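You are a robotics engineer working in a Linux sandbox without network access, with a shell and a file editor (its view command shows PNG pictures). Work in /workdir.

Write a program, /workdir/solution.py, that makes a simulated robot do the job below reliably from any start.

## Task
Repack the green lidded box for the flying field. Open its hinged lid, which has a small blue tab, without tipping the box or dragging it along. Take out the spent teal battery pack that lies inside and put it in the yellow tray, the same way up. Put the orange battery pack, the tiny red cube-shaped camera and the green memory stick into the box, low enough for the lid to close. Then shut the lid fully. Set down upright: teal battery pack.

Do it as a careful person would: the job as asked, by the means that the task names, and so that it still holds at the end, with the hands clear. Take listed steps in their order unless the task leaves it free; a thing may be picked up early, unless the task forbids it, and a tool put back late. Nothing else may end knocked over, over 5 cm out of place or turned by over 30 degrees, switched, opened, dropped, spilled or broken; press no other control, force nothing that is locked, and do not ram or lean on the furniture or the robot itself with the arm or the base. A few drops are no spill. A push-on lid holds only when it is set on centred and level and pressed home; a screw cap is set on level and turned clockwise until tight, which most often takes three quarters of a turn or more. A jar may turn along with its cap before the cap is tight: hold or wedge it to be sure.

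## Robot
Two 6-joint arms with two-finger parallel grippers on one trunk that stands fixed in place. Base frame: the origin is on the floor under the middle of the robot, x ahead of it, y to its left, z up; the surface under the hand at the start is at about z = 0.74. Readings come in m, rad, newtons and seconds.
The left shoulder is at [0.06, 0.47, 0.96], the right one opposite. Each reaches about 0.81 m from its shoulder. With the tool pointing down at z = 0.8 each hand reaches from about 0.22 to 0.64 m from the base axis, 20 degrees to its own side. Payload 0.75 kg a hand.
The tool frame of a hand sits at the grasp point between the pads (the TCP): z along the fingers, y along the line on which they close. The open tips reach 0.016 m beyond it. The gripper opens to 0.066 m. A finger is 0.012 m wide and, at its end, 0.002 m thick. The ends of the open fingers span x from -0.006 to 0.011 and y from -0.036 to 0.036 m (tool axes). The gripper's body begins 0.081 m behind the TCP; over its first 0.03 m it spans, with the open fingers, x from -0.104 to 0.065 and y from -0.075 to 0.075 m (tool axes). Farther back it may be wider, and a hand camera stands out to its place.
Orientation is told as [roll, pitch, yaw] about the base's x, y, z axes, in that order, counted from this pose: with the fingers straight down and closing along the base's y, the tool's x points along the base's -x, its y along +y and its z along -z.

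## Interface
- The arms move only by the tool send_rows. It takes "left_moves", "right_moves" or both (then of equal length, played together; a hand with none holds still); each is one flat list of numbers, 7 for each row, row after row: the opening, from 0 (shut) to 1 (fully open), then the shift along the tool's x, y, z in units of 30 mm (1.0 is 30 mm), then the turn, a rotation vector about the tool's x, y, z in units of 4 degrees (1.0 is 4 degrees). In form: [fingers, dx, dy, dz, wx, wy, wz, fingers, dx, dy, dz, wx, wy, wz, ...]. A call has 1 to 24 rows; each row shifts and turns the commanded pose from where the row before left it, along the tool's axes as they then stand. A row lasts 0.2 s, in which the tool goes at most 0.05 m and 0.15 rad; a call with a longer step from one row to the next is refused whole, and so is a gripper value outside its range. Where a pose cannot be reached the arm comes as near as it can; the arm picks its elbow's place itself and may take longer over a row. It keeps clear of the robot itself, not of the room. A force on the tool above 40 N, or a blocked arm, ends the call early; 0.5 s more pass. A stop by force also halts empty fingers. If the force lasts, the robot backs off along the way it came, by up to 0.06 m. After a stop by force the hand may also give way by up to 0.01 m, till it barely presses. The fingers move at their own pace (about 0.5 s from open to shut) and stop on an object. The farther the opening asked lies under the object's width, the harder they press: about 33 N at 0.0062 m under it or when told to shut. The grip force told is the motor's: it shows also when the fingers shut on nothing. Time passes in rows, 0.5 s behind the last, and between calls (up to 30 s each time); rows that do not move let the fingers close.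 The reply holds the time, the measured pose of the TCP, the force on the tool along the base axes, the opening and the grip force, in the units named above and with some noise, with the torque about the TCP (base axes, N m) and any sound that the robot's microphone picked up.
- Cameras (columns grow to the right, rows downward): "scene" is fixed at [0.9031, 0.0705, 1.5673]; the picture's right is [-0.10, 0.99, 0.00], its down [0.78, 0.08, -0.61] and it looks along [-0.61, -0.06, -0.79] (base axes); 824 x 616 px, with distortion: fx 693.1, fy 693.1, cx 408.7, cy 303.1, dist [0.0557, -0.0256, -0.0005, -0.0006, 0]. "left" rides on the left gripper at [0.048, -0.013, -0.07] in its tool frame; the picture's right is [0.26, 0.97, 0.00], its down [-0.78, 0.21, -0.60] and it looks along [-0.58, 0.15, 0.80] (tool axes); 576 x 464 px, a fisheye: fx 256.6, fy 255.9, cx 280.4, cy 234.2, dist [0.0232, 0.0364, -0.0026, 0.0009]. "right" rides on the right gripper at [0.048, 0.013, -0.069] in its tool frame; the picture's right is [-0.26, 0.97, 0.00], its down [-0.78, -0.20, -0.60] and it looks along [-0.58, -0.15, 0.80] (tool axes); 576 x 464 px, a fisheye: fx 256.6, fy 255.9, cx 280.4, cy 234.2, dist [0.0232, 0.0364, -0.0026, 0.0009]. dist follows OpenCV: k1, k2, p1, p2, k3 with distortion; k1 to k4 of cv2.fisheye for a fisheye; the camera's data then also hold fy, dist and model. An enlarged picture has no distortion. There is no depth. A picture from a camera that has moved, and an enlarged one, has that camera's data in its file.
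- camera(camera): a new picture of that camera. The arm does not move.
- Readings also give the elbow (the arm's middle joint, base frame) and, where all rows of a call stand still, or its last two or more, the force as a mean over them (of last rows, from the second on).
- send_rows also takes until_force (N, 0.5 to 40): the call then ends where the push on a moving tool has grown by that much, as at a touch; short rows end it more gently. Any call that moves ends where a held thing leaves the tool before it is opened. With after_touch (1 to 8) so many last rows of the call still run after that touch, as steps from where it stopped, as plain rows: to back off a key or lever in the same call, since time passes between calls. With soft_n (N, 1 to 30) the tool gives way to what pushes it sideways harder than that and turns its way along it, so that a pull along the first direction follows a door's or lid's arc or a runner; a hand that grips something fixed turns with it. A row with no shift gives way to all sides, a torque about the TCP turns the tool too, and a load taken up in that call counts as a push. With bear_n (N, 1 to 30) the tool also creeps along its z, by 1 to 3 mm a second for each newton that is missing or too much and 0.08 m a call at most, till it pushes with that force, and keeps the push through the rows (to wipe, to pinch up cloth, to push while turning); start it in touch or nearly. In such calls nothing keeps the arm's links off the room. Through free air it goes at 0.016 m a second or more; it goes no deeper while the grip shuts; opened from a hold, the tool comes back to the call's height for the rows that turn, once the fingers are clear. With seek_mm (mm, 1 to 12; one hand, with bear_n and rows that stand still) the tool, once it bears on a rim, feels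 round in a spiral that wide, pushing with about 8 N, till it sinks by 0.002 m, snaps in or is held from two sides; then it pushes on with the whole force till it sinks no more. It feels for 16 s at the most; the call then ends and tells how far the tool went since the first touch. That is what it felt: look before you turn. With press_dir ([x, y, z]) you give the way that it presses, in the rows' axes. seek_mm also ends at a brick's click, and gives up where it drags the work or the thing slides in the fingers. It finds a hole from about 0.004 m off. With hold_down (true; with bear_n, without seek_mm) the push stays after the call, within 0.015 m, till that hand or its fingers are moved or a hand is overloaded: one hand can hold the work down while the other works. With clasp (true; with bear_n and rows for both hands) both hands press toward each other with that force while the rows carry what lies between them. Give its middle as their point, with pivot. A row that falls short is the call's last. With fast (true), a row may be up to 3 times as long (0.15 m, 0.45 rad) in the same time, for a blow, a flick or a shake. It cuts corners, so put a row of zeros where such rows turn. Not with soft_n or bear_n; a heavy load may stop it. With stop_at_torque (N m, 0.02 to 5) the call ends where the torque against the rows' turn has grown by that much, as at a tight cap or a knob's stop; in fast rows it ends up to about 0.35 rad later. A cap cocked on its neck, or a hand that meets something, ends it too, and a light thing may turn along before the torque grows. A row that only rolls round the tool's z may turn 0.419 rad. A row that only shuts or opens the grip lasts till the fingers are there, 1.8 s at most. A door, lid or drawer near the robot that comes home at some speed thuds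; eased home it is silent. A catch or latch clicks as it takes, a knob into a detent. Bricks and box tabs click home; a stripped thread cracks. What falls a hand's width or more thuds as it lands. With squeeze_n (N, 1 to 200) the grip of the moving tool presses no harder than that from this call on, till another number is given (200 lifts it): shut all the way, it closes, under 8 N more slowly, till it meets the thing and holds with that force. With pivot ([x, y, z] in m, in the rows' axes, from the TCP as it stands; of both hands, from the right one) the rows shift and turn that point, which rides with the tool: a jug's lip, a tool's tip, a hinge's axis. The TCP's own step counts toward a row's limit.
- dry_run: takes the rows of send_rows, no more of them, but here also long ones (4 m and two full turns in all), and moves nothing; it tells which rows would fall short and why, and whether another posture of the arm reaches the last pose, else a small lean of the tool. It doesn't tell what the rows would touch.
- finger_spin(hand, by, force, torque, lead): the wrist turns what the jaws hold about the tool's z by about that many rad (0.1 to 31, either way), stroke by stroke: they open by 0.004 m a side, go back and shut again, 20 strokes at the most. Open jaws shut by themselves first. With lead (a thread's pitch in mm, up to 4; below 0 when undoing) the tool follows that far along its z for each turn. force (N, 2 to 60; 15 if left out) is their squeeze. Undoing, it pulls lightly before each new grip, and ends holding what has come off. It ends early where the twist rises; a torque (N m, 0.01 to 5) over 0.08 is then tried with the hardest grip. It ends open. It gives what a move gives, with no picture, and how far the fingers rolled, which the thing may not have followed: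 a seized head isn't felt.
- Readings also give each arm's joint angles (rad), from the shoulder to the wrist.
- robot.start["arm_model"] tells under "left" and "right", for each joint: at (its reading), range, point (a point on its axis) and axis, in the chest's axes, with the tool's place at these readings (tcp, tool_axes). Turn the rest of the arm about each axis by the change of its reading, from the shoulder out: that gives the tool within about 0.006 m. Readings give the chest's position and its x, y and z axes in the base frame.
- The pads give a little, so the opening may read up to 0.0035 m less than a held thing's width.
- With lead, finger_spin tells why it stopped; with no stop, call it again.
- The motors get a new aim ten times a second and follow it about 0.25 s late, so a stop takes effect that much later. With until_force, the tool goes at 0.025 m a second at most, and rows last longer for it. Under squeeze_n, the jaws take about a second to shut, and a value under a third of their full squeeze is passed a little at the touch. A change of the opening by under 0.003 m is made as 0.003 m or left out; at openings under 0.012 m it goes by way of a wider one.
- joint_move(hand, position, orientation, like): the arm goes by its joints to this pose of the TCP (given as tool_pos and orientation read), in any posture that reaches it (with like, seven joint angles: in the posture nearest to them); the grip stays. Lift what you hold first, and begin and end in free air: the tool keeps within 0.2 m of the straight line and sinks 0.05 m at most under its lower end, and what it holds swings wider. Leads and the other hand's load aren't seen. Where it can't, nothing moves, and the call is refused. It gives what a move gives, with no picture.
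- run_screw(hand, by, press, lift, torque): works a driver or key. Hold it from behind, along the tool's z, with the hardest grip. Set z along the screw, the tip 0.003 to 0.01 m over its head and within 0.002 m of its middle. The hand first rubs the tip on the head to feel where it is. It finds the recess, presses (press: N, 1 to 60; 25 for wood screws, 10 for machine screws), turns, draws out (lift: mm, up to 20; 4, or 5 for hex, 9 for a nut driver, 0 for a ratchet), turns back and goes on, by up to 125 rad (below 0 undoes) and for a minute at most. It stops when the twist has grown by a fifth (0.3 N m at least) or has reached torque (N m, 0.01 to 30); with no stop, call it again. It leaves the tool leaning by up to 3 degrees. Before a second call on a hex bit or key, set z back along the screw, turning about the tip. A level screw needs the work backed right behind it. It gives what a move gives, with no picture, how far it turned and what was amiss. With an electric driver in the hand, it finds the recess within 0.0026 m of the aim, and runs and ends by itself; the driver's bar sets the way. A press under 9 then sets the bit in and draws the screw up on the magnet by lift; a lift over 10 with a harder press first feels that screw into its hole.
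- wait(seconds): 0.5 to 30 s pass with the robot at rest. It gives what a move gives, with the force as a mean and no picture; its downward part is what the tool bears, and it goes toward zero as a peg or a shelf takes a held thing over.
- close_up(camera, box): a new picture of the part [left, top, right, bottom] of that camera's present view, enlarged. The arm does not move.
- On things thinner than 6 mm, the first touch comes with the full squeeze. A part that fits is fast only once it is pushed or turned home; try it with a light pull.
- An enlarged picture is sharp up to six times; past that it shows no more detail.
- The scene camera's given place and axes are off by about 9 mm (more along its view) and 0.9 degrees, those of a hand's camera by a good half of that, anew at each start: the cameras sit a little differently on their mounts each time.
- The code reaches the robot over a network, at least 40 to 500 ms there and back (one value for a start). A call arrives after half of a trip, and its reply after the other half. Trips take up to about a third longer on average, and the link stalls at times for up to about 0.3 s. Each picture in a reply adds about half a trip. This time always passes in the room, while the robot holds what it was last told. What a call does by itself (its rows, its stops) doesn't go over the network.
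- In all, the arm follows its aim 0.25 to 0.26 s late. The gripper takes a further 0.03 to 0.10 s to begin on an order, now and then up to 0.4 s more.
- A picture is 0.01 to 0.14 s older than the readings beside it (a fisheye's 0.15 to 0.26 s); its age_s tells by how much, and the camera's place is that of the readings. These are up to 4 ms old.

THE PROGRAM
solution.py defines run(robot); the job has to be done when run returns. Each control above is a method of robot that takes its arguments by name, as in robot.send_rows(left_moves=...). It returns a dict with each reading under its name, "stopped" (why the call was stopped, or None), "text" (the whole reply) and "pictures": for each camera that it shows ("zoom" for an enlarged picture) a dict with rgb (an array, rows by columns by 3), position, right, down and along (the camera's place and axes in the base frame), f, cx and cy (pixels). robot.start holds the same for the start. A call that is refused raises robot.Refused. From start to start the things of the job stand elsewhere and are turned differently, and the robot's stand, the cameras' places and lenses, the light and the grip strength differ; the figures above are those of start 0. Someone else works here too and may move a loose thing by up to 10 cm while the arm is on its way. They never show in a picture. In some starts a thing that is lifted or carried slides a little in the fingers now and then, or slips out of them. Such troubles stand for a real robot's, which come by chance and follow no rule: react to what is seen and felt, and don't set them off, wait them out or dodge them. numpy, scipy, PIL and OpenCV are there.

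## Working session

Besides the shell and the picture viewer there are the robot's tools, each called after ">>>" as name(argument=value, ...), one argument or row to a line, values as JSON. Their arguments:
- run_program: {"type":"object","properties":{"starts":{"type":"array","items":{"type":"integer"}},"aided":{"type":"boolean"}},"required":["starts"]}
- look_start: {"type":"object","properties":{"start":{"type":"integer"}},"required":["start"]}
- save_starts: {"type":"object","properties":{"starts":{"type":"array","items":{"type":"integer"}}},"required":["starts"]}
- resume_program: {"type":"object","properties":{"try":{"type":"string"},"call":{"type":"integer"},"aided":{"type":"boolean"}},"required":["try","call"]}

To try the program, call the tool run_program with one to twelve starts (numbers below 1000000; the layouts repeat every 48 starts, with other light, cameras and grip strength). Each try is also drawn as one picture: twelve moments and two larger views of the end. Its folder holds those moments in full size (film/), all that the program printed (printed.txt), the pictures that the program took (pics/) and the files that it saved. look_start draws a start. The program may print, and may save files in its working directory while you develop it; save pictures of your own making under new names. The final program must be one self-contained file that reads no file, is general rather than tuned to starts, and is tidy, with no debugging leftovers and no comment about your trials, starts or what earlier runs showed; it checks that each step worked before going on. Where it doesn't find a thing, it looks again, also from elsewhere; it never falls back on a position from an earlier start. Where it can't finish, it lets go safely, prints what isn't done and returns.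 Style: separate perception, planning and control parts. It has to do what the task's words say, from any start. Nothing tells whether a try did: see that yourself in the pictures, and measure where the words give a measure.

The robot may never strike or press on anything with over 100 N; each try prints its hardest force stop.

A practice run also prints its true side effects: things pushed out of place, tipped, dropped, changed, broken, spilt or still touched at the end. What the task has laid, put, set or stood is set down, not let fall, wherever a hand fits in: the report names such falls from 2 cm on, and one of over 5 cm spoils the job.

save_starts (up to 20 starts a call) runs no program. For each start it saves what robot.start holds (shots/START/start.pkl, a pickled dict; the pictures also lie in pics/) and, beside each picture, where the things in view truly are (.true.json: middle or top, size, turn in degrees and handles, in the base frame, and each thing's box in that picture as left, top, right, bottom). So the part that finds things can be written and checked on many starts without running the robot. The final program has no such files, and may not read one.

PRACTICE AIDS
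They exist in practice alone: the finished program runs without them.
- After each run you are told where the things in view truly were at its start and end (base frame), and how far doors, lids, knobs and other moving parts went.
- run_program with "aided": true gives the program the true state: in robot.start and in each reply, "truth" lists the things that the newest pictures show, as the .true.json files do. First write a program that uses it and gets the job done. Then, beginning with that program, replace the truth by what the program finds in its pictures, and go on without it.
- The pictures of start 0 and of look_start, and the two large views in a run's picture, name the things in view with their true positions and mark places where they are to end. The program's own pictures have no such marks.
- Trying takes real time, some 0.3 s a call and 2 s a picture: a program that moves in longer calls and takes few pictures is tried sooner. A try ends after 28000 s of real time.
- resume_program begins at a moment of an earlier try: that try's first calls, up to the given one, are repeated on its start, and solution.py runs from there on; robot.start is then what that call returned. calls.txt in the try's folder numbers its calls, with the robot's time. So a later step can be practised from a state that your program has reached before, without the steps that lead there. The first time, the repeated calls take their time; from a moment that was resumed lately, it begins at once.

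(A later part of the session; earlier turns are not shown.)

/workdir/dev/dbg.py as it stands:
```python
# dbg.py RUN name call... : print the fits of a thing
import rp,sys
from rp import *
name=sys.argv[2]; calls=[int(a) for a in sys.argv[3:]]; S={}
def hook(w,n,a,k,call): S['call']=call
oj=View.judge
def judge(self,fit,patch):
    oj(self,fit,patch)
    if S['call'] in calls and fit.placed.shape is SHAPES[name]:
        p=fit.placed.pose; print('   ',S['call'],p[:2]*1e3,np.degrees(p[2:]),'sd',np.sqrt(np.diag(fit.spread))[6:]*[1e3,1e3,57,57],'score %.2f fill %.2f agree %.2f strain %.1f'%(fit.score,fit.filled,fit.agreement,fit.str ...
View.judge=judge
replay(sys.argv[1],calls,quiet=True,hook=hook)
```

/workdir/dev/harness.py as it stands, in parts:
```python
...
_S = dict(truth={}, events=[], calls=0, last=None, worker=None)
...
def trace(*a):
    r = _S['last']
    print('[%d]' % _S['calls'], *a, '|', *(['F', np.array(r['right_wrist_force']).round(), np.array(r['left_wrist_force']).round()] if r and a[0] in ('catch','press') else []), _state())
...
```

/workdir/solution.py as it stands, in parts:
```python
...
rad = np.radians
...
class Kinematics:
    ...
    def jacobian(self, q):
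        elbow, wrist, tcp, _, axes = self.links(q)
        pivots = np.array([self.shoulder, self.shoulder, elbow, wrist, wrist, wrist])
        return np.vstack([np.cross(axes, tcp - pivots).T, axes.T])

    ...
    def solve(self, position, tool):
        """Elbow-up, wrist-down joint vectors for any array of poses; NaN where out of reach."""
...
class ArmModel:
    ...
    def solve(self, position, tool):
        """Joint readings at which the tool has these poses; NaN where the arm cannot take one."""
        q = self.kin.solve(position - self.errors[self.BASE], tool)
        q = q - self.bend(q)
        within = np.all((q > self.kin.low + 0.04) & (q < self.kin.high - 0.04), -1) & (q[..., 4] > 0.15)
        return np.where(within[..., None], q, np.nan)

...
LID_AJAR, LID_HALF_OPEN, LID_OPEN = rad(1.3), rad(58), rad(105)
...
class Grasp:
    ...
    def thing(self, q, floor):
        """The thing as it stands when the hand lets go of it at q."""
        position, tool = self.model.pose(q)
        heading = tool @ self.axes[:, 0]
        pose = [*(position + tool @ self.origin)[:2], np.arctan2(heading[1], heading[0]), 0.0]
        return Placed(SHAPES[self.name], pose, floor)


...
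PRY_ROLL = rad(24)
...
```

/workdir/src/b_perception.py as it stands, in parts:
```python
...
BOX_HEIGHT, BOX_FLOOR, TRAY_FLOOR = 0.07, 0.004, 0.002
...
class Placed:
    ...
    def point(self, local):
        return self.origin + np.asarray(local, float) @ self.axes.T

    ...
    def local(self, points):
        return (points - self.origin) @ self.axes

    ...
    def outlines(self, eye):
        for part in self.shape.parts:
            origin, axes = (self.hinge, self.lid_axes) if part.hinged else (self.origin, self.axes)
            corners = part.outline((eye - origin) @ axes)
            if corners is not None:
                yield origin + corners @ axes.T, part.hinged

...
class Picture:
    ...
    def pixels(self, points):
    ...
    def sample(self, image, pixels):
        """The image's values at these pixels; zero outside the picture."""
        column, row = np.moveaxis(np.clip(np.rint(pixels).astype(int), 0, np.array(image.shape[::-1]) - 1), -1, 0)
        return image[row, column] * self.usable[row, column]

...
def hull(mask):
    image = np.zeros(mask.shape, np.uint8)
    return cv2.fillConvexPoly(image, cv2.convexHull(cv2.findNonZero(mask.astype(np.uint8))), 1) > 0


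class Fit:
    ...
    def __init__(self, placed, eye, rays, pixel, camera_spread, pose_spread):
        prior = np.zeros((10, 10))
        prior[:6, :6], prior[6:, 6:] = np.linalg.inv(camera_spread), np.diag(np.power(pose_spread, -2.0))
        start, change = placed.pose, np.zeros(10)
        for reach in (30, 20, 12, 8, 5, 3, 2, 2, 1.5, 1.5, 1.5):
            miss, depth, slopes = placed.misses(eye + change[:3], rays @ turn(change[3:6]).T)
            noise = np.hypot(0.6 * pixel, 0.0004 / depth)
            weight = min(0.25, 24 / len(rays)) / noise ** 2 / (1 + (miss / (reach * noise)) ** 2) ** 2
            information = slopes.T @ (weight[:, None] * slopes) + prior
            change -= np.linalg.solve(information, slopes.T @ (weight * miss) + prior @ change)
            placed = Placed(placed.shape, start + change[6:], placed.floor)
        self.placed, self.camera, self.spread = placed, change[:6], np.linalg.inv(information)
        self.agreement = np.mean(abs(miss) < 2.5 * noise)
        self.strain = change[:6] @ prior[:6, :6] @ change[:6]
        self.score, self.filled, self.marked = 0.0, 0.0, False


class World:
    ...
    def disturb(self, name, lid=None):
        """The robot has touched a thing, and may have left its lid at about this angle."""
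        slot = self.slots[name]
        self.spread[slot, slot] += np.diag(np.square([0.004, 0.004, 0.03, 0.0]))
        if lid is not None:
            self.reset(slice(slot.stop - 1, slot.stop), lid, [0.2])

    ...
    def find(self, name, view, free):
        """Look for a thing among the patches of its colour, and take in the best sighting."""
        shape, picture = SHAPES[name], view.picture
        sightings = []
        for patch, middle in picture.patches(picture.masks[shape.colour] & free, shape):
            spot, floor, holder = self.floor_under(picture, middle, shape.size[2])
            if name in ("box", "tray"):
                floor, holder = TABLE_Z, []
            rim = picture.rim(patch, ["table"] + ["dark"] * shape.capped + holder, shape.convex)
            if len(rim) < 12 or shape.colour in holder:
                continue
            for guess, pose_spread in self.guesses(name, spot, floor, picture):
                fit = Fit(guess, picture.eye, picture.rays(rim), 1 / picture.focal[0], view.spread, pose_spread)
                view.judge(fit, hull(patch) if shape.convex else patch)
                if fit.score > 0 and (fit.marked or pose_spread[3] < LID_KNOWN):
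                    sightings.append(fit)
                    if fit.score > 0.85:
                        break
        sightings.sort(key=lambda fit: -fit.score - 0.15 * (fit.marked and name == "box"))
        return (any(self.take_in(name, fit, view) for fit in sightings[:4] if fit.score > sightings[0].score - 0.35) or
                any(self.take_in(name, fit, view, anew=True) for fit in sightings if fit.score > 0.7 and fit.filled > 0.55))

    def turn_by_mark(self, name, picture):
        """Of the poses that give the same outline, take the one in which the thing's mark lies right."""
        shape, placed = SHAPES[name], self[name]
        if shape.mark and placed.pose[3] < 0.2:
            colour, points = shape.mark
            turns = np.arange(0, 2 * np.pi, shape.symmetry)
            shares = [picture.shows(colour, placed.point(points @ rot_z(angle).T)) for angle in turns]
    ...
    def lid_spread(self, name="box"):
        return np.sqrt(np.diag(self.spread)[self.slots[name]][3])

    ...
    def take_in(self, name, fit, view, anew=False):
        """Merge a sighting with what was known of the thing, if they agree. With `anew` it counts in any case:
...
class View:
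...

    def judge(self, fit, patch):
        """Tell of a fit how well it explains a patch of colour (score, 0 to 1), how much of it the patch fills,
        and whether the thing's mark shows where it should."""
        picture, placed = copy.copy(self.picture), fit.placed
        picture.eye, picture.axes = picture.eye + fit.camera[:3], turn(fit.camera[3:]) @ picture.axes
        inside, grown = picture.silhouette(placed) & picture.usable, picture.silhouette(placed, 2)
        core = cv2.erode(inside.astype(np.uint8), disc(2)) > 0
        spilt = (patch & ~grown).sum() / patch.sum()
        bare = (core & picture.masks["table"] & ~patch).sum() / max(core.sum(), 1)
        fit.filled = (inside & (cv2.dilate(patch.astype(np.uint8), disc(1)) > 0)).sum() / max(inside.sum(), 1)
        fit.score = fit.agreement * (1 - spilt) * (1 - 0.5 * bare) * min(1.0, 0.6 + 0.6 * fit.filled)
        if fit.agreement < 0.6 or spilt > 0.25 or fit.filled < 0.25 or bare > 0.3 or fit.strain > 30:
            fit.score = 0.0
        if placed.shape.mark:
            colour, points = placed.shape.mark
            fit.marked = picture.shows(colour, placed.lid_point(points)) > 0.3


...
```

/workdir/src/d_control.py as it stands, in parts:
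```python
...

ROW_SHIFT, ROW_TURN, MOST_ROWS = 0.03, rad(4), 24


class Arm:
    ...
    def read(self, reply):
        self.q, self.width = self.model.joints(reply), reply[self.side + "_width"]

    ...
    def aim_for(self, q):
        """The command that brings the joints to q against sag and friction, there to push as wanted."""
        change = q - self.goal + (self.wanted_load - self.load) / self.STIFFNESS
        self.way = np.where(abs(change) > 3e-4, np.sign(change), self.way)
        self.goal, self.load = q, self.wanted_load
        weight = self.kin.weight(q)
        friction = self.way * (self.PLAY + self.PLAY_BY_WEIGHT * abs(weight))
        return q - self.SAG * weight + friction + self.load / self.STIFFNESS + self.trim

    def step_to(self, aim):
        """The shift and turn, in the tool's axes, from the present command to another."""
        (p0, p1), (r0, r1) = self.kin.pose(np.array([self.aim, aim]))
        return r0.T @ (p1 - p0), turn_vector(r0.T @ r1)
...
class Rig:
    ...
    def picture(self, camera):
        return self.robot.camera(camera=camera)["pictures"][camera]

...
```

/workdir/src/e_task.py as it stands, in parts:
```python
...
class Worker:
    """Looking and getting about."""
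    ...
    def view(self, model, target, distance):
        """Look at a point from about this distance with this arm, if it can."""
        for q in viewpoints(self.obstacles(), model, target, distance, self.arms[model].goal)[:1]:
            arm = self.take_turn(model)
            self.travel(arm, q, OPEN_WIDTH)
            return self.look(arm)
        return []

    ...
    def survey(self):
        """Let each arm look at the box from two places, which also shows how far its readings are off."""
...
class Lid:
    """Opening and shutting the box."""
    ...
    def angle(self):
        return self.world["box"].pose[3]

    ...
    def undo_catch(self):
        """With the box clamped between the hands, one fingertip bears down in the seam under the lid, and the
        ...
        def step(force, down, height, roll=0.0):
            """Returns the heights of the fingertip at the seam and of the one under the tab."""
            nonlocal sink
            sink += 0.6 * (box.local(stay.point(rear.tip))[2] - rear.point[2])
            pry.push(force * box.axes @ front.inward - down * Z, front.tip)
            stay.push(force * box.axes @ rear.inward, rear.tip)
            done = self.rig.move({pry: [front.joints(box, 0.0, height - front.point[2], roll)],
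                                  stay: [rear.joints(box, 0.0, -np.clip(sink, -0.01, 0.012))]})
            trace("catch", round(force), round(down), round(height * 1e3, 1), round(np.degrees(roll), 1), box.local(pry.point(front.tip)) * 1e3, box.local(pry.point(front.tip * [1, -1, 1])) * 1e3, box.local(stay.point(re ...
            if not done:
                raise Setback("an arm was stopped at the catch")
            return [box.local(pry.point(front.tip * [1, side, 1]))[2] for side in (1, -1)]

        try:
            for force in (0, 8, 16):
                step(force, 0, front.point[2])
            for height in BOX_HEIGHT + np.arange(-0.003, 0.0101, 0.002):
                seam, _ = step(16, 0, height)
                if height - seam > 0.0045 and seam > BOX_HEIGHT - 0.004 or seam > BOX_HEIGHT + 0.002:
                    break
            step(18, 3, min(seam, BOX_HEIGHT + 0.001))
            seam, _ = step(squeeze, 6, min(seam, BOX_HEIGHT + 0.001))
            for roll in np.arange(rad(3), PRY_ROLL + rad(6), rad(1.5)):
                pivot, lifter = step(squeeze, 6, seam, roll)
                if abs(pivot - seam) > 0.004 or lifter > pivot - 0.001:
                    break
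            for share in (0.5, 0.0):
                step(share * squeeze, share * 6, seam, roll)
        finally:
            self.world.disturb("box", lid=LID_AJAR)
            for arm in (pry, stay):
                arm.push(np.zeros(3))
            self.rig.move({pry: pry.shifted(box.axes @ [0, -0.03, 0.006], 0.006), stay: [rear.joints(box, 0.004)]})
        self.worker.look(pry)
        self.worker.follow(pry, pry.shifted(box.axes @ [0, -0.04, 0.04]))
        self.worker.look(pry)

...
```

View /workdir/v/a.png

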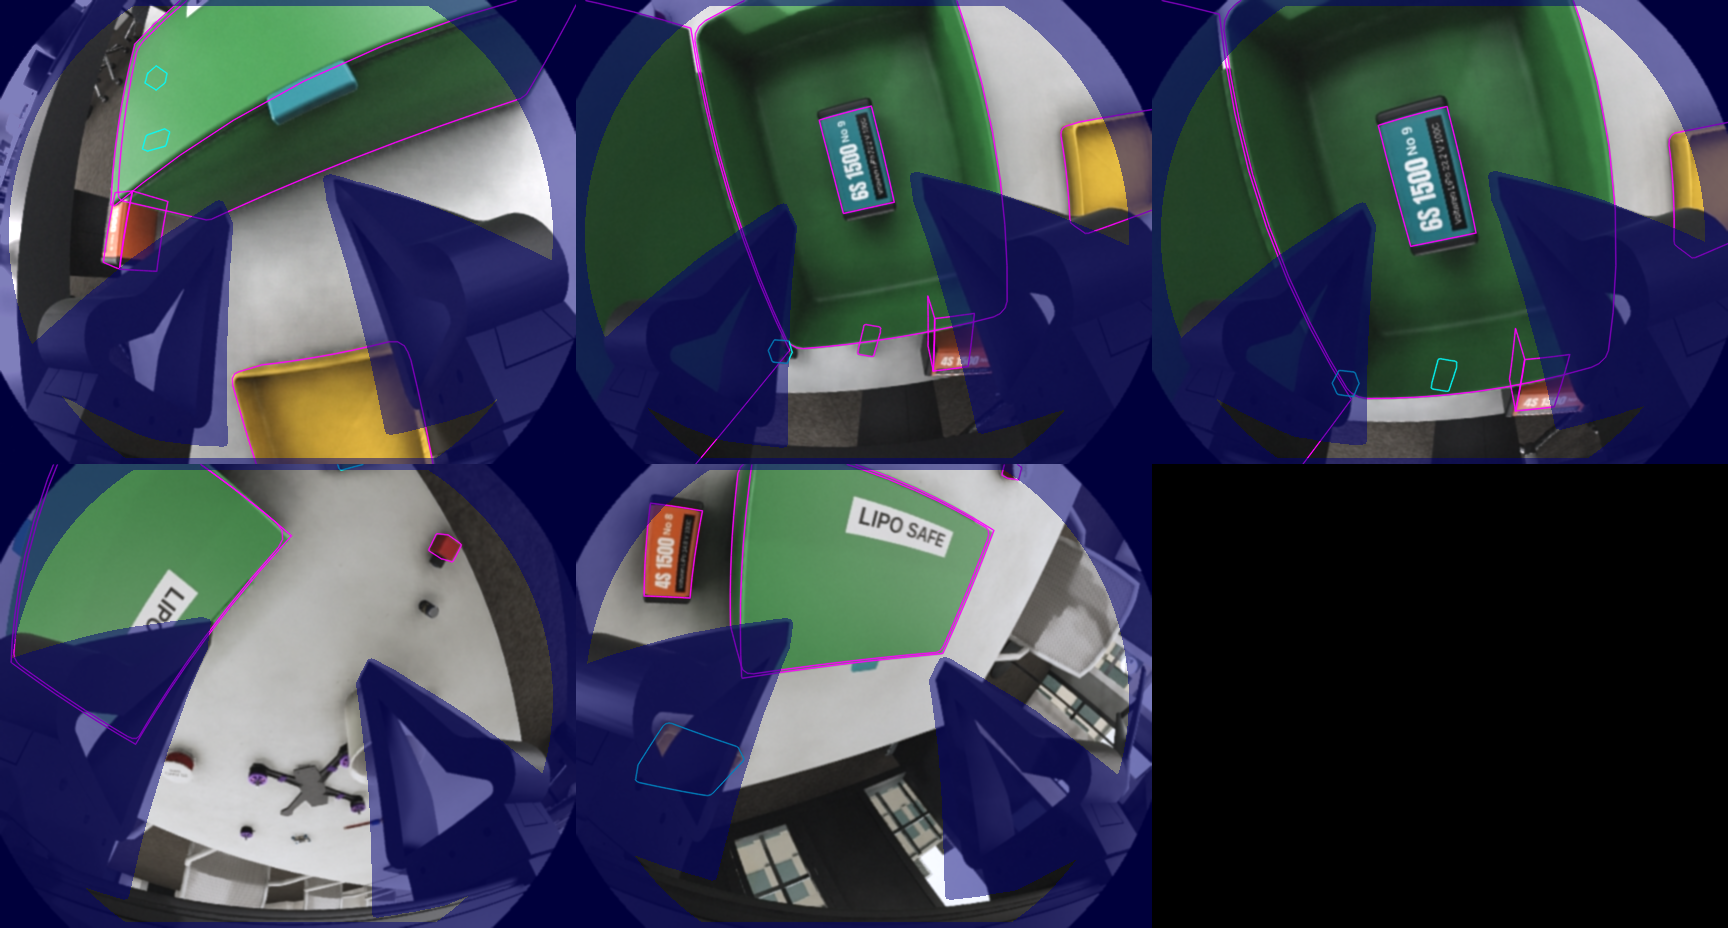

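```bash
cd /workdir && python - <<'EOF'
p='src/b_perception.py'; s=open(p).read()
s=s.replace('''                view.judge(fit, hull(patch) if shape.convex else patch)
''','''                view.judge(fit, hull(patch) if shape.convex else patch, free | bool(holder))
''')
s=s.replace('''        return (any(self.take_in(name, fit, view) for fit in sightings[:4] if fit.score > sightings[0].score - 0.35) or
                any(self.take_in(name, fit, view, anew=True) for fit in sightings if fit.score > 0.7 and fit.filled > 0.55))
''','''        return (any(self.take_in(name, fit, view) for fit in sightings[:4] if fit.score > sightings[0].score - 0.35) or
                any(self.take_in(name, fit, view, anew=True) for fit in sightings if self.convinces(name, fit)))

    def convinces(self, name, fit):
        """Whether a sighting can stand by itself. To overrule what is known, it has to show most of the thing."""
        if name in self and (fit.whole < 0.7 or np.linalg.norm(fit.placed.origin - self[name].origin) > 0.16):
            return False
        return fit.score > 0.7 and fit.filled > 0.55
''')
s=s.replace('''    def judge(self, fit, patch):
        """Tell of a fit how well it explains a patch of colour (score, 0 to 1), how much of it the patch fills,
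        and whether the thing's mark shows where it should."""''','''    def judge(self, fit, patch, free):
        """Tell of a fit how well it explains a patch of colour (score, 0 to 1), how much of it the patch fills,
        how much of it lies in the free part of the picture, and whether the thing's mark shows where it should."""''')
s=s.replace('''        if placed.shape.mark:
            colour, points = placed.shape.mark
            fit.marked''','''        corners = np.vstack([corners for corners, _ in placed.outlines(picture.eye)])
        fit.whole = picture.sample(free, picture.pixels(corners)).mean()
        if placed.shape.mark:
            colour, points = placed.shape.mark
            fit.marked''')
s=s.replace("self.score, self.filled, self.marked = 0.0, 0.0, False","self.score, self.filled, self.whole, self.marked = 0.0, 0.0, 0.0, False")
open(p,'w').write(s)
p='dev/dbg.py'; s=open(p).read()
s=s.replace("def judge(self,fit,patch):\n    oj(self,fit,patch)","def judge(self,fit,patch,free):\n    oj(self,fit,patch,free)").replace("fit.marked,","fit.marked,round(fit.whole,2),")
open(p,'w').write(s)

p='src/d_control.py'; s=open(p).read()
s=s.replace('''        friction = self.way * (self.PLAY + self.PLAY_BY_WEIGHT * abs(weight))
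        return''','''        friction = self.way * (self.PLAY + self.PLAY_BY_WEIGHT * abs(weight))
        if self.load.any():
            pushed, rubbed = np.linalg.solve(self.kin.jacobian(q).T, np.c_[self.load, friction * self.STIFFNESS])[:3].T
            shares = np.linspace(0, 1, 11)
            friction *= shares[np.linalg.norm(pushed + np.outer(shares, rubbed), axis=1) < MOST_FORCE].max(initial=0)
        return''')
s=s.replace('''ROW_SHIFT, ROW_TURN, MOST_ROWS = 0.03, rad(4), 24
''','''ROW_SHIFT, ROW_TURN, MOST_ROWS = 0.03, rad(4), 24
MOST_FORCE = 33.0
''')
s=s.replace('''        """The command that brings the joints to q against sag and friction, there to push as wanted."""''','''        """The command that brings the joints to q against sag and friction, there to push as wanted. Friction shows
        in the force reading, so it is made up for only as far as that keeps the reading under the robot's limit."""''')
open(p,'w').write(s)

p='src/e_task.py'; s=open(p).read()
old=s[s.index("        try:\n            for force in (0, 8, 16):"):s.index("        finally:\n            self.world.disturb(\"box\", lid=LID_AJAR)")]
new='''        try:
            for force in (0, 8, 16):
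                seam, _ = step(force, 0, front.point[2])
            for height in BOX_HEIGHT + np.arange(-0.003, 0.0141, 0.002):
                before, seam = seam, step(16, 0, height)[0]
                if seam - before < 0.0004 and seam > BOX_HEIGHT - 0.003 or seam > BOX_HEIGHT + 0.003:
                    break
            step(20, 3, seam)
            for roll in np.arange(0, PRY_ROLL + rad(6), rad(1.5)):
                pivot, lifter = step(squeeze, 6, seam, roll)
                if abs(pivot - seam) > 0.004 or lifter > pivot - 0.001:
                    break
            for share in (0.5, 0.0):
                step(share * squeeze, share * 6, seam, roll)
'''
s=s.replace(old,new)
s=s.replace('''            sink += 0.6 * (box.local(stay.point(rear.tip))[2] - rear.point[2])
''','''            sink = np.clip(sink + 0.6 * (box.local(stay.point(rear.tip))[2] - rear.point[2]), -0.006, 0.006)
''').replace("-np.clip(sink, -0.01, 0.012))]})","-sink)]})")
open(p,'w').write(s)
EOF
cat > mk.sh <<'EOF'
#!/bin/bash
# mk.sh dev [override.py] | final
cd /workdir
if [ "$1" = final ]; then cat src/[a-e]_*.py | grep -v '^ *trace(' > solution.py; else cat src/[a-e]_*.py $2 dev/harness.py > solution.py; fi
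python -m py_compile solution.py && wc -l solution.py
EOF
cat > dev/x_catch.py <<'EOF'


def run(robot):
    worker = Worker(robot)
    lid = Lid(worker)
    worker.survey()
    for _ in range(2):
        try:
            lid.undo_catch()
        except Setback as s:
            trace("SETBACK", s)
        trace("lid", round(np.degrees(lid.angle()), 1), round(np.degrees(worker.world.lid_spread()), 2))
        if _S['truth']['battery safe lid']['now'] > 1.5:
            break
EOF
./mk.sh dev dev/x_catch.py; cd dev; export OMP_NUM_THREADS=1;  (Q=1 timeout 560 python rp.py 030_start13 | cut -c1-200 | head -20 & timeout 560 python rp.py 030_start2 | head -12 | cut -c1-200; wait)
```

```text
1937 solution.py
030_start13 104 right  box(-5,-3,2)lid3.8/2.6 tra(1,-0,0) ora(-3,-3,-0)
030_start13 259 scene  box(-7,1,0)lid5.4/-0.0 tra(4,-2,0) tea(-0,-5,1)
030_start2 0 scene  box(9,-14,1)lid-0.0/-0.0 tra(6,-4,1) sti(-4,-1,2) cam(-1,-3,-4)
030_start2 0 left  box(7,-7,0)lid-0.0/-0.0 tra(1,-3,-0) ora(-0,-4,-2) sti(-5,1,0) cam(1,-2,-2)
030_start2 0 right  box(5,-7,0)lid-0.0/-0.0 tra(-0,-2,-0) ora(-0,-2,-0) sti(-6,1,0) cam(-0,-1,-2)
030_start2 6 left  box(2,-4,0)lid0.0/-0.0 ora(1,-1,0) sti(-5,0,0) cam(1,-2,-0)
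030_start2 9 left  cam(1,-2,1)
030_start2 14 right  box(1,-2,-0)lid0.0/-0.0 ora(1,-2,0) sti(-5,-0,0) cam(1,-2,2)
030_start2 17 right  box(1,-2,-0)lid0.0/-0.0 ora(-0,-3,0) sti(-7,-0,0)
030_start2 21 right  box(1,-4,-0)lid0.0/-0.0 tra(0,-2,-0) ora(2,-3,-0) sti(-5,0,-0) cam(1,-1,2)
030_start2 26 right  box(1,-4,-0)lid0.0/-0.0
030_start2 33 left  box(-0,-4,0)lid0.0/-0.0 sti(-5,3,1)
030_start2 36 left  sti(-5,3,1)
030_start2 60 scene  tra(4,-34,-0) ora(4,-32,-1) sti(-5,-29,1)
```

>>> run_program(
  starts=[1,2,3,4,5,6,7,8,17,24,25,37],
  aided=true,
)

```text
start 1: the program ran to its end; ended at 94 s after 62 calls; force stops 0; side effects: none; picture: runs/031_start1/film.png
truly, at the start (base frame, m): battery safe lid middle [0.46, 0.087, 0.813], turned to -0.0 degrees (shut 0.0, open 115.0); yellow reject tray middle [0.386, -0.188, 0.75], turned 122.0 degrees; battery pack middle [0.288, 0.023, 0.759], turned -96.0 degrees; battery safe middle [0.46, 0.088, 0.775], turned 0.0 degrees; mini camera middle [0.286, 0.145, 0.749], turned -13.0 degrees; memory stick middle [0.241, 0.275, 0.744], turned 145.0 degrees; capacitor middle [0.279, 0.332, 0.751], turned 45.0 degrees; paper cup middle [0.401, 0.395, 0.786], turned 133.0 degrees
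truly, at the end (base frame, m): battery safe lid middle [0.46, 0.084, 0.817], turned to 2.6 degrees (shut 0.0, open 115.0); battery pack middle [0.46, 0.085, 0.766], turned 1.0 degrees; yellow reject tray middle [0.386, -0.188, 0.75], turned 122.0 degrees; battery pack middle [0.288, 0.023, 0.759], turned -96.0 degrees; battery safe middle [0.46, 0.085, 0.775], turned 1.0 degrees; mini camera middle [0.286, 0.145, 0.749], turned -13.0 degrees; memory stick middle [0.241, 0.275, 0.744], turned 145.0 degrees; capacitor middle [0.279, 0.332, 0.751], turned 45.0 degrees; paper cup middle [0.401, 0.395, 0.786], turned 133.0 degrees; wire reel middle [0.668, 0.266, 0.753], turned -49.0 degrees; capacitor middle [0.337, 0.453, 0.751], turned 96.0 degrees; half-built quadcopter middle [0.563, 0.484, 0.758], turned 63.0 degrees; speed controller middle [0.444, 0.618, 0.743], turned 31.0 degrees
truly, parts that move: battery safe lid turns from 0 (shut) to 115 (open) degrees: -0 at the start, -0 to 3.4 on the way, 2.6 at the end

start 2: the program ran to its end; ended at 86 s after 63 calls; force stops 0; side effects: none; picture: runs/031_start2/film.png
truly, at the start (base frame, m): battery safe lid middle [0.51, 0.01, 0.813], turned to -0.0 degrees (shut 0.0, open 115.0); yellow reject tray middle [0.327, -0.278, 0.75], turned -40.0 degrees; battery pack middle [0.344, -0.017, 0.759], turned 84.0 degrees; battery safe middle [0.51, 0.011, 0.775], turned 0.0 degrees; mini camera middle [0.287, 0.193, 0.749], turned 115.0 degrees; memory stick middle [0.302, 0.078, 0.744], turned -24.0 degrees; capacitor middle [0.329, 0.232, 0.751], turned 45.0 degrees; paper cup middle [0.451, 0.295, 0.786], turned 133.0 degrees; capacitor middle [0.387, 0.353, 0.751], turned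 96.0 degrees
truly, at the end (base frame, m): battery safe lid middle [0.51, 0.009, 0.817], turned to 2.6 degrees (shut 0.0, open 115.0); battery pack middle [0.51, 0.01, 0.766], turned 0.0 degrees; yellow reject tray middle [0.327, -0.278, 0.75], turned -40.0 degrees; battery pack middle [0.344, -0.017, 0.759], turned 84.0 degrees; battery safe middle [0.51, 0.01, 0.775], turned 0.0 degrees; mini camera middle [0.287, 0.193, 0.749], turned 115.0 degrees; memory stick middle [0.302, 0.078, 0.744], turned -24.0 degrees; paper cup middle [0.451, 0.295, 0.786], turned 133.0 degrees; capacitor middle [0.329, 0.232, 0.751], turned 45.0 degrees; capacitor middle [0.387, 0.353, 0.751], turned 96.0 degrees; wire reel middle [0.718, 0.189, 0.753], turned -49.0 degrees; half-built quadcopter middle [0.613, 0.384, 0.758], turned 63.0 degrees; speed controller middle [0.494, 0.518, 0.743], turned 31.0 degrees
truly, parts that move: battery safe lid turns from 0 (shut) to 115 (open) degrees: -0 at the start, -0 to 3.3 on the way, 2.6 at the end

start 3: the program ran to its end; ended at 88 s after 65 calls; force stops 0; side effects: none; picture: runs/031_start3/film.png
truly, at the start (base frame, m): battery safe lid middle [0.38, -0.051, 0.813], turned to -0.0 degrees (shut 0.0, open 115.0); yellow reject tray middle [0.27, -0.253, 0.75], turned -78.0 degrees; battery pack middle [0.216, -0.082, 0.759], turned 100.0 degrees; battery safe middle [0.38, -0.05, 0.775], turned 0.0 degrees; mini camera middle [0.202, 0.103, 0.749], turned -180.0 degrees; memory stick middle [0.25, 0.068, 0.744], turned -15.0 degrees; capacitor middle [0.229, 0.282, 0.751], turned 45.0 degrees; paper cup middle [0.351, 0.345, 0.786], turned 133.0 degrees
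truly, at the end (base frame, m): battery safe lid middle [0.38, -0.053, 0.817], turned to 2.6 degrees (shut 0.0, open 115.0); battery pack middle [0.38, -0.052, 0.766], turned -1.0 degrees; yellow reject tray middle [0.27, -0.253, 0.75], turned -78.0 degrees; battery pack middle [0.216, -0.082, 0.759], turned 100.0 degrees; battery safe middle [0.38, -0.052, 0.775], turned -1.0 degrees; mini camera middle [0.202, 0.103, 0.749], turned -180.0 degrees; memory stick middle [0.25, 0.068, 0.744], turned -15.0 degrees; capacitor middle [0.229, 0.282, 0.751], turned 45.0 degrees; wire reel middle [0.589, 0.129, 0.753], turned -49.0 degrees; paper cup middle [0.351, 0.345, 0.786], turned 133.0 degrees; capacitor middle [0.287, 0.403, 0.751], turned 96.0 degrees; half-built quadcopter middle [0.513, 0.434, 0.758], turned 63.0 degrees
truly, parts that move: battery safe lid turns from 0 (shut) to 115 (open) degrees: -0 at the start, -0 to 3.3 on the way, 2.6 at the end

start 4: the program ran to its end; ended at 89 s after 60 calls; force stops 0; side effects: none; picture: runs/031_start4/film.png
truly, at the start (base frame, m): battery safe lid middle [0.524, -0.001, 0.813], turned to -0.0 degrees (shut 0.0, open 115.0); yellow reject tray middle [0.311, -0.219, 0.75], turned 36.0 degrees; battery pack middle [0.306, -0.013, 0.759], turned -178.0 degrees; battery safe middle [0.524, 0.0, 0.775], turned 0.0 degrees; mini camera middle [0.386, 0.118, 0.749], turned 49.0 degrees; memory stick middle [0.312, 0.17, 0.744], turned 154.0 degrees; capacitor middle [0.279, 0.332, 0.751], turned 45.0 degrees; paper cup middle [0.401, 0.395, 0.786], turned 133.0 degrees
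truly, at the end (base frame, m): battery safe lid middle [0.523, -0.004, 0.817], turned to 2.6 degrees (shut 0.0, open 115.0); battery pack middle [0.523, -0.004, 0.766], turned 0.0 degrees; yellow reject tray middle [0.311, -0.219, 0.75], turned 36.0 degrees; battery pack middle [0.306, -0.013, 0.759], turned -178.0 degrees; battery safe middle [0.523, -0.004, 0.775], turned 0.0 degrees; mini camera middle [0.386, 0.118, 0.749], turned 49.0 degrees; memory stick middle [0.312, 0.17, 0.744], turned 154.0 degrees; wire reel middle [0.732, 0.179, 0.753], turned -49.0 degrees; paper cup middle [0.401, 0.395, 0.786], turned 133.0 degrees; capacitor middle [0.279, 0.332, 0.751], turned 45.0 degrees; capacitor middle [0.337, 0.453, 0.751], turned 96.0 degrees; half-built quadcopter middle [0.563, 0.484, 0.758], turned 63.0 degrees
truly, parts that move: battery safe lid turns from 0 (shut) to 115 (open) degrees: -0 at the start, -0 to 3.4 on the way, 2.6 at the end

start 5: the program ran to its end; ended at 94 s after 63 calls; force stops 0; side effects: none; picture: runs/031_start5/film.png
truly, at the start (base frame, m): battery safe lid middle [0.51, -0.099, 0.813], turned to -0.0 degrees (shut 0.0, open 115.0); yellow reject tray middle [0.318, -0.273, 0.75], turned 129.0 degrees; battery pack middle [0.297, -0.104, 0.759], turned -23.0 degrees; battery safe middle [0.51, -0.098, 0.775], turned 0.0 degrees; mini camera middle [0.448, 0.1, 0.749], turned -25.0 degrees; memory stick middle [0.308, -0.037, 0.744], turned 39.0 degrees; capacitor middle [0.329, 0.282, 0.751], turned 45.0 degrees; paper cup middle [0.451, 0.345, 0.786], turned 133.0 degrees
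truly, at the end (base frame, m): battery safe lid middle [0.509, -0.101, 0.817], turned to 2.6 degrees (shut 0.0, open 115.0); battery pack middle [0.509, -0.1, 0.766], turned 0.0 degrees; yellow reject tray middle [0.318, -0.273, 0.75], turned 129.0 degrees; battery pack middle [0.297, -0.104, 0.759], turned -23.0 degrees; battery safe middle [0.509, -0.1, 0.775], turned 0.0 degrees; mini camera middle [0.448, 0.1, 0.749], turned -25.0 degrees; memory stick middle [0.308, -0.037, 0.744], turned 39.0 degrees; wire reel middle [0.718, 0.081, 0.753], turned -49.0 degrees; capacitor middle [0.329, 0.282, 0.751], turned 45.0 degrees; paper cup middle [0.451, 0.345, 0.786], turned 133.0 degrees; capacitor middle [0.387, 0.403, 0.751], turned 96.0 degrees
truly, parts that move: battery safe lid turns from 0 (shut) to 115 (open) degrees: -0 at the start, -0 to 3.3 on the way, 2.6 at the end

start 6: the program ran to its end; ended at 85 s after 64 calls; force stops 0; side effects: none; picture: runs/031_start6/film.png
truly, at the start (base frame, m): battery safe lid middle [0.495, -0.001, 0.813], turned to -0.0 degrees (shut 0.0, open 115.0); yellow reject tray middle [0.342, -0.204, 0.75], turned 154.0 degrees; battery pack middle [0.28, -0.07, 0.759], turned 92.0 degrees; battery safe middle [0.495, 0.0, 0.775], turned 0.0 degrees; mini camera middle [0.344, 0.134, 0.749], turned -88.0 degrees; memory stick middle [0.33, -0.014, 0.744], turned 92.0 degrees; capacitor middle [0.279, 0.332, 0.751], turned 45.0 degrees; paper cup middle [0.401, 0.395, 0.786], turned 133.0 degrees
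truly, at the end (base frame, m): battery safe lid middle [0.495, -0.001, 0.817], turned to 2.6 degrees (shut 0.0, open 115.0); yellow reject tray middle [0.342, -0.204, 0.75], turned 154.0 degrees; battery pack middle [0.28, -0.07, 0.759], turned 92.0 degrees; battery safe middle [0.495, 0.0, 0.775], turned 0.0 degrees; mini camera middle [0.344, 0.134, 0.749], turned -88.0 degrees; memory stick middle [0.33, -0.014, 0.744], turned 92.0 degrees; wire reel middle [0.703, 0.179, 0.753], turned -49.0 degrees; capacitor middle [0.279, 0.332, 0.751], turned 45.0 degrees; paper cup middle [0.401, 0.395, 0.786], turned 133.0 degrees; half-built quadcopter middle [0.563, 0.484, 0.758], turned 63.0 degrees
truly, parts that move: battery safe lid turns from 0 (shut) to 115 (open) degrees: -0 at the start, -0 to 3.3 on the way, 2.6 at the end

start 7: the program ran to its end; ended at 88 s after 68 calls; force stops 0; side effects: none; picture: runs/031_start7/film.png
truly, at the start (base frame, m): battery safe lid middle [0.498, -0.001, 0.813], turned to -0.0 degrees (shut 0.0, open 115.0); yellow reject tray middle [0.423, -0.228, 0.75], turned -54.0 degrees; battery pack middle [0.281, -0.141, 0.759], turned -59.0 degrees; battery safe middle [0.498, 0.0, 0.775], turned 0.0 degrees; mini camera middle [0.337, 0.248, 0.749], turned 16.0 degrees; memory stick middle [0.298, 0.109, 0.744], turned -56.0 degrees; capacitor middle [0.279, 0.332, 0.751], turned 45.0 degrees; paper cup middle [0.401, 0.395, 0.786], turned 133.0 degrees
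truly, at the end (base frame, m): battery safe lid middle [0.498, -0.001, 0.817], turned to 2.6 degrees (shut 0.0, open 115.0); yellow reject tray middle [0.423, -0.228, 0.75], turned -54.0 degrees; battery pack middle [0.281, -0.141, 0.759], turned -59.0 degrees; battery safe middle [0.498, 0.0, 0.775], turned 0.0 degrees; mini camera middle [0.337, 0.248, 0.749], turned 16.0 degrees; memory stick middle [0.298, 0.109, 0.744], turned -56.0 degrees; wire reel middle [0.707, 0.179, 0.753], turned -49.0 degrees; capacitor middle [0.279, 0.332, 0.751], turned 45.0 degrees; paper cup middle [0.401, 0.395, 0.786], turned 133.0 degrees; half-built quadcopter middle [0.563, 0.484, 0.758], turned 63.0 degrees
truly, parts that move: battery safe lid turns from 0 (shut) to 115 (open) degrees: -0 at the start, -0 to 3.4 on the way, 2.6 at the end

start 8: the program ran to its end; ended at 130 s after 93 calls; force stops 0; side effects: none; picture: runs/031_start8/film.png
truly, at the start (base frame, m): battery safe lid middle [0.543, -0.051, 0.813], turned to -0.0 degrees (shut 0.0, open 115.0); yellow reject tray middle [0.495, -0.272, 0.75], turned -108.0 degrees; battery pack middle [0.336, -0.097, 0.759], turned -51.0 degrees; battery safe middle [0.543, -0.05, 0.775], turned 0.0 degrees; mini camera middle [0.325, 0.044, 0.749], turned -21.0 degrees; memory stick middle [0.251, 0.02, 0.744], turned -55.0 degrees; capacitor middle [0.279, 0.282, 0.751], turned 45.0 degrees; paper cup middle [0.401, 0.345, 0.786], turned 133.0 degrees
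truly, at the end (base frame, m): battery safe lid middle [0.541, -0.055, 0.813], turned to -0.0 degrees (shut 0.0, open 115.0); yellow reject tray middle [0.495, -0.272, 0.75], turned -108.0 degrees; battery pack middle [0.336, -0.097, 0.759], turned -51.0 degrees; battery safe middle [0.541, -0.055, 0.775], turned -1.0 degrees; mini camera middle [0.325, 0.044, 0.749], turned -21.0 degrees; memory stick middle [0.251, 0.02, 0.744], turned -55.0 degrees; wire reel middle [0.751, 0.129, 0.753], turned -49.0 degrees; paper cup middle [0.401, 0.345, 0.786], turned 133.0 degrees; capacitor middle [0.279, 0.282, 0.751], turned 45.0 degrees; half-built quadcopter middle [0.563, 0.434, 0.758], turned 63.0 degrees
truly, parts that move: battery safe lid turns from 0 (shut) to 115 (open) degrees: -0 at the start, -0 to 0.1 on the way, -0 at the end

start 17: the program ran to its end; ended at 93 s after 70 calls; force stops 0; side effects: none; picture: runs/031_start17/film.png
truly, at the start (base frame, m): battery safe lid middle [0.606, -0.051, 0.813], turned to -0.0 degrees (shut 0.0, open 115.0); yellow reject tray middle [0.325, -0.197, 0.75], turned -101.0 degrees; battery pack middle [0.482, -0.185, 0.759], turned -74.0 degrees; battery safe middle [0.606, -0.05, 0.775], turned 0.0 degrees; mini camera middle [0.326, -0.02, 0.749], turned -72.0 degrees; memory stick middle [0.41, 0.048, 0.744], turned -144.0 degrees; power lead middle [0.339, 0.612, 0.744], turned -82.0 degrees; speed controller middle [0.444, 0.568, 0.743], turned 31.0 degrees; power lead middle [0.584, 0.65, 0.744], turned -26.0 degrees; capacitor middle [0.337, 0.403, 0.751], turned 96.0 degrees; paper cup middle [0.401, 0.345, 0.786], turned 133.0 degrees
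truly, at the end (base frame, m): battery safe lid middle [0.609, -0.055, 0.817], turned to 2.6 degrees (shut 0.0, open 115.0); battery pack middle [0.609, -0.054, 0.766], turned 0.0 degrees; yellow reject tray middle [0.325, -0.197, 0.75], turned -101.0 degrees; battery pack middle [0.482, -0.185, 0.759], turned -74.0 degrees; battery safe middle [0.609, -0.054, 0.775], turned 0.0 degrees; mini camera middle [0.326, -0.02, 0.749], turned -72.0 degrees; memory stick middle [0.41, 0.048, 0.744], turned -144.0 degrees; wire reel middle [0.814, 0.129, 0.753], turned -49.0 degrees; paper cup middle [0.401, 0.345, 0.786], turned 133.0 degrees; capacitor middle [0.279, 0.282, 0.751], turned 45.0 degrees; half-built quadcopter middle [0.563, 0.434, 0.758], turned 63.0 degrees; capacitor middle [0.337, 0.403, 0.751], turned 96.0 degrees
truly, parts that move: battery safe lid turns from 0 (shut) to 115 (open) degrees: -0 at the start, -0 to 5.4 on the way, 2.6 at the end

start 24: the program ran to its end; ended at 81 s after 64 calls; force stops 0; side effects: none; picture: runs/031_start24/film.png
truly, at the start (base frame, m): battery safe lid middle [0.581, -0.101, 0.813], turned to -0.0 degrees (shut 0.0, open 115.0); yellow reject tray middle [0.355, -0.307, 0.75], turned -87.0 degrees; battery pack middle [0.405, -0.176, 0.759], turned 55.0 degrees; battery safe middle [0.581, -0.1, 0.775], turned 0.0 degrees; mini camera middle [0.32, 0.155, 0.749], turned 174.0 degrees; memory stick middle [0.517, 0.009, 0.744], turned 6.0 degrees; capacitor middle [0.229, 0.232, 0.751], turned 45.0 degrees; paper cup middle [0.351, 0.295, 0.786], turned 133.0 degrees; capacitor middle [0.287, 0.353, 0.751], turned 96.0 degrees
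truly, at the end (base frame, m): battery safe lid middle [0.581, -0.102, 0.817], turned to 2.6 degrees (shut 0.0, open 115.0); battery pack middle [0.581, -0.101, 0.766], turned 0.0 degrees; yellow reject tray middle [0.355, -0.307, 0.75], turned -87.0 degrees; battery pack middle [0.405, -0.176, 0.759], turned 55.0 degrees; battery safe middle [0.581, -0.101, 0.775], turned 0.0 degrees; mini camera middle [0.32, 0.155, 0.749], turned 174.0 degrees; memory stick middle [0.517, 0.009, 0.744], turned 6.0 degrees; wire reel middle [0.79, 0.079, 0.753], turned -49.0 degrees; paper cup middle [0.351, 0.295, 0.786], turned 133.0 degrees; half-built quadcopter middle [0.513, 0.384, 0.758], turned 63.0 degrees; capacitor middle [0.229, 0.232, 0.751], turned 45.0 degrees; capacitor middle [0.287, 0.353, 0.751], turned 96.0 degrees
truly, parts that move: battery safe lid turns from 0 (shut) to 115 (open) degrees: -0 at the start, -0 to 3.2 on the way, 2.6 at the end

start 25: the program ran to its end; ended at 158 s after 105 calls; force stops 0; side effects: none; picture: runs/031_start25/film.png
truly, at the start (base frame, m): battery safe lid middle [0.596, -0.051, 0.813], turned to -0.0 degrees (shut 0.0, open 115.0); yellow reject tray middle [0.539, -0.274, 0.75], turned 159.0 degrees; battery pack middle [0.443, -0.15, 0.759], turned 93.0 degrees; battery safe middle [0.596, -0.05, 0.775], turned 0.0 degrees; mini camera middle [0.282, 0.137, 0.749], turned -161.0 degrees; memory stick middle [0.294, -0.07, 0.744], turned 20.0 degrees; capacitor middle [0.279, 0.282, 0.751], turned 45.0 degrees; paper cup middle [0.401, 0.345, 0.786], turned 133.0 degrees
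truly, at the end (base frame, m): battery safe lid middle [0.594, -0.056, 0.813], turned to -0.0 degrees (shut 0.0, open 115.0); yellow reject tray middle [0.539, -0.274, 0.75], turned 159.0 degrees; battery pack middle [0.443, -0.15, 0.759], turned 93.0 degrees; battery safe middle [0.594, -0.056, 0.775], turned 0.0 degrees; mini camera middle [0.282, 0.137, 0.749], turned -161.0 degrees; memory stick middle [0.294, -0.07, 0.744], turned 20.0 degrees; wire reel middle [0.804, 0.129, 0.753], turned -49.0 degrees; paper cup middle [0.401, 0.345, 0.786], turned 133.0 degrees; capacitor middle [0.279, 0.282, 0.751], turned 45.0 degrees; half-built quadcopter middle [0.563, 0.434, 0.758], turned 63.0 degrees; capacitor middle [0.337, 0.403, 0.751], turned 96.0 degrees
truly, parts that move: battery safe lid turns from 0 (shut) to 115 (open) degrees: -0 at the start, -0 to 0.1 on the way, -0 at the end

start 37: the program ran to its end; ended at 140 s after 101 calls; force stops 1, the hardest at 40 N; side effects: none; picture: runs/031_start37/film.png
truly, at the start (base frame, m): battery safe lid middle [0.603, -0.051, 0.813], turned to -0.0 degrees (shut 0.0, open 115.0); yellow reject tray middle [0.311, -0.261, 0.75], turned 120.0 degrees; battery pack middle [0.36, -0.105, 0.759], turned -96.0 degrees; battery safe middle [0.603, -0.05, 0.775], turned 0.0 degrees; mini camera middle [0.293, 0.152, 0.749], turned 145.0 degrees; memory stick middle [0.337, 0.064, 0.744], turned -154.0 degrees; capacitor middle [0.279, 0.282, 0.751], turned 45.0 degrees; paper cup middle [0.401, 0.345, 0.786], turned 133.0 degrees
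truly, at the end (base frame, m): battery safe lid middle [0.603, -0.059, 0.817], turned to 2.6 degrees (shut 0.0, open 115.0); battery pack middle [0.603, -0.059, 0.766], turned 0.0 degrees; yellow reject tray middle [0.311, -0.261, 0.75], turned 120.0 degrees; battery pack middle [0.36, -0.105, 0.759], turned -96.0 degrees; battery safe middle [0.603, -0.059, 0.775], turned 0.0 degrees; mini camera middle [0.293, 0.152, 0.749], turned 145.0 degrees; memory stick middle [0.337, 0.064, 0.744], turned -154.0 degrees; wire reel middle [0.811, 0.129, 0.753], turned -49.0 degrees; paper cup middle [0.401, 0.345, 0.786], turned 133.0 degrees; capacitor middle [0.279, 0.282, 0.751], turned 45.0 degrees; half-built quadcopter middle [0.563, 0.434, 0.758], turned 63.0 degrees; capacitor middle [0.337, 0.403, 0.751], turned 96.0 degrees
truly, parts that move: battery safe lid turns from 0 (shut) to 115 (open) degrees: -0 at the start, -0 to 3.2 on the way, 2.6 at the end
```

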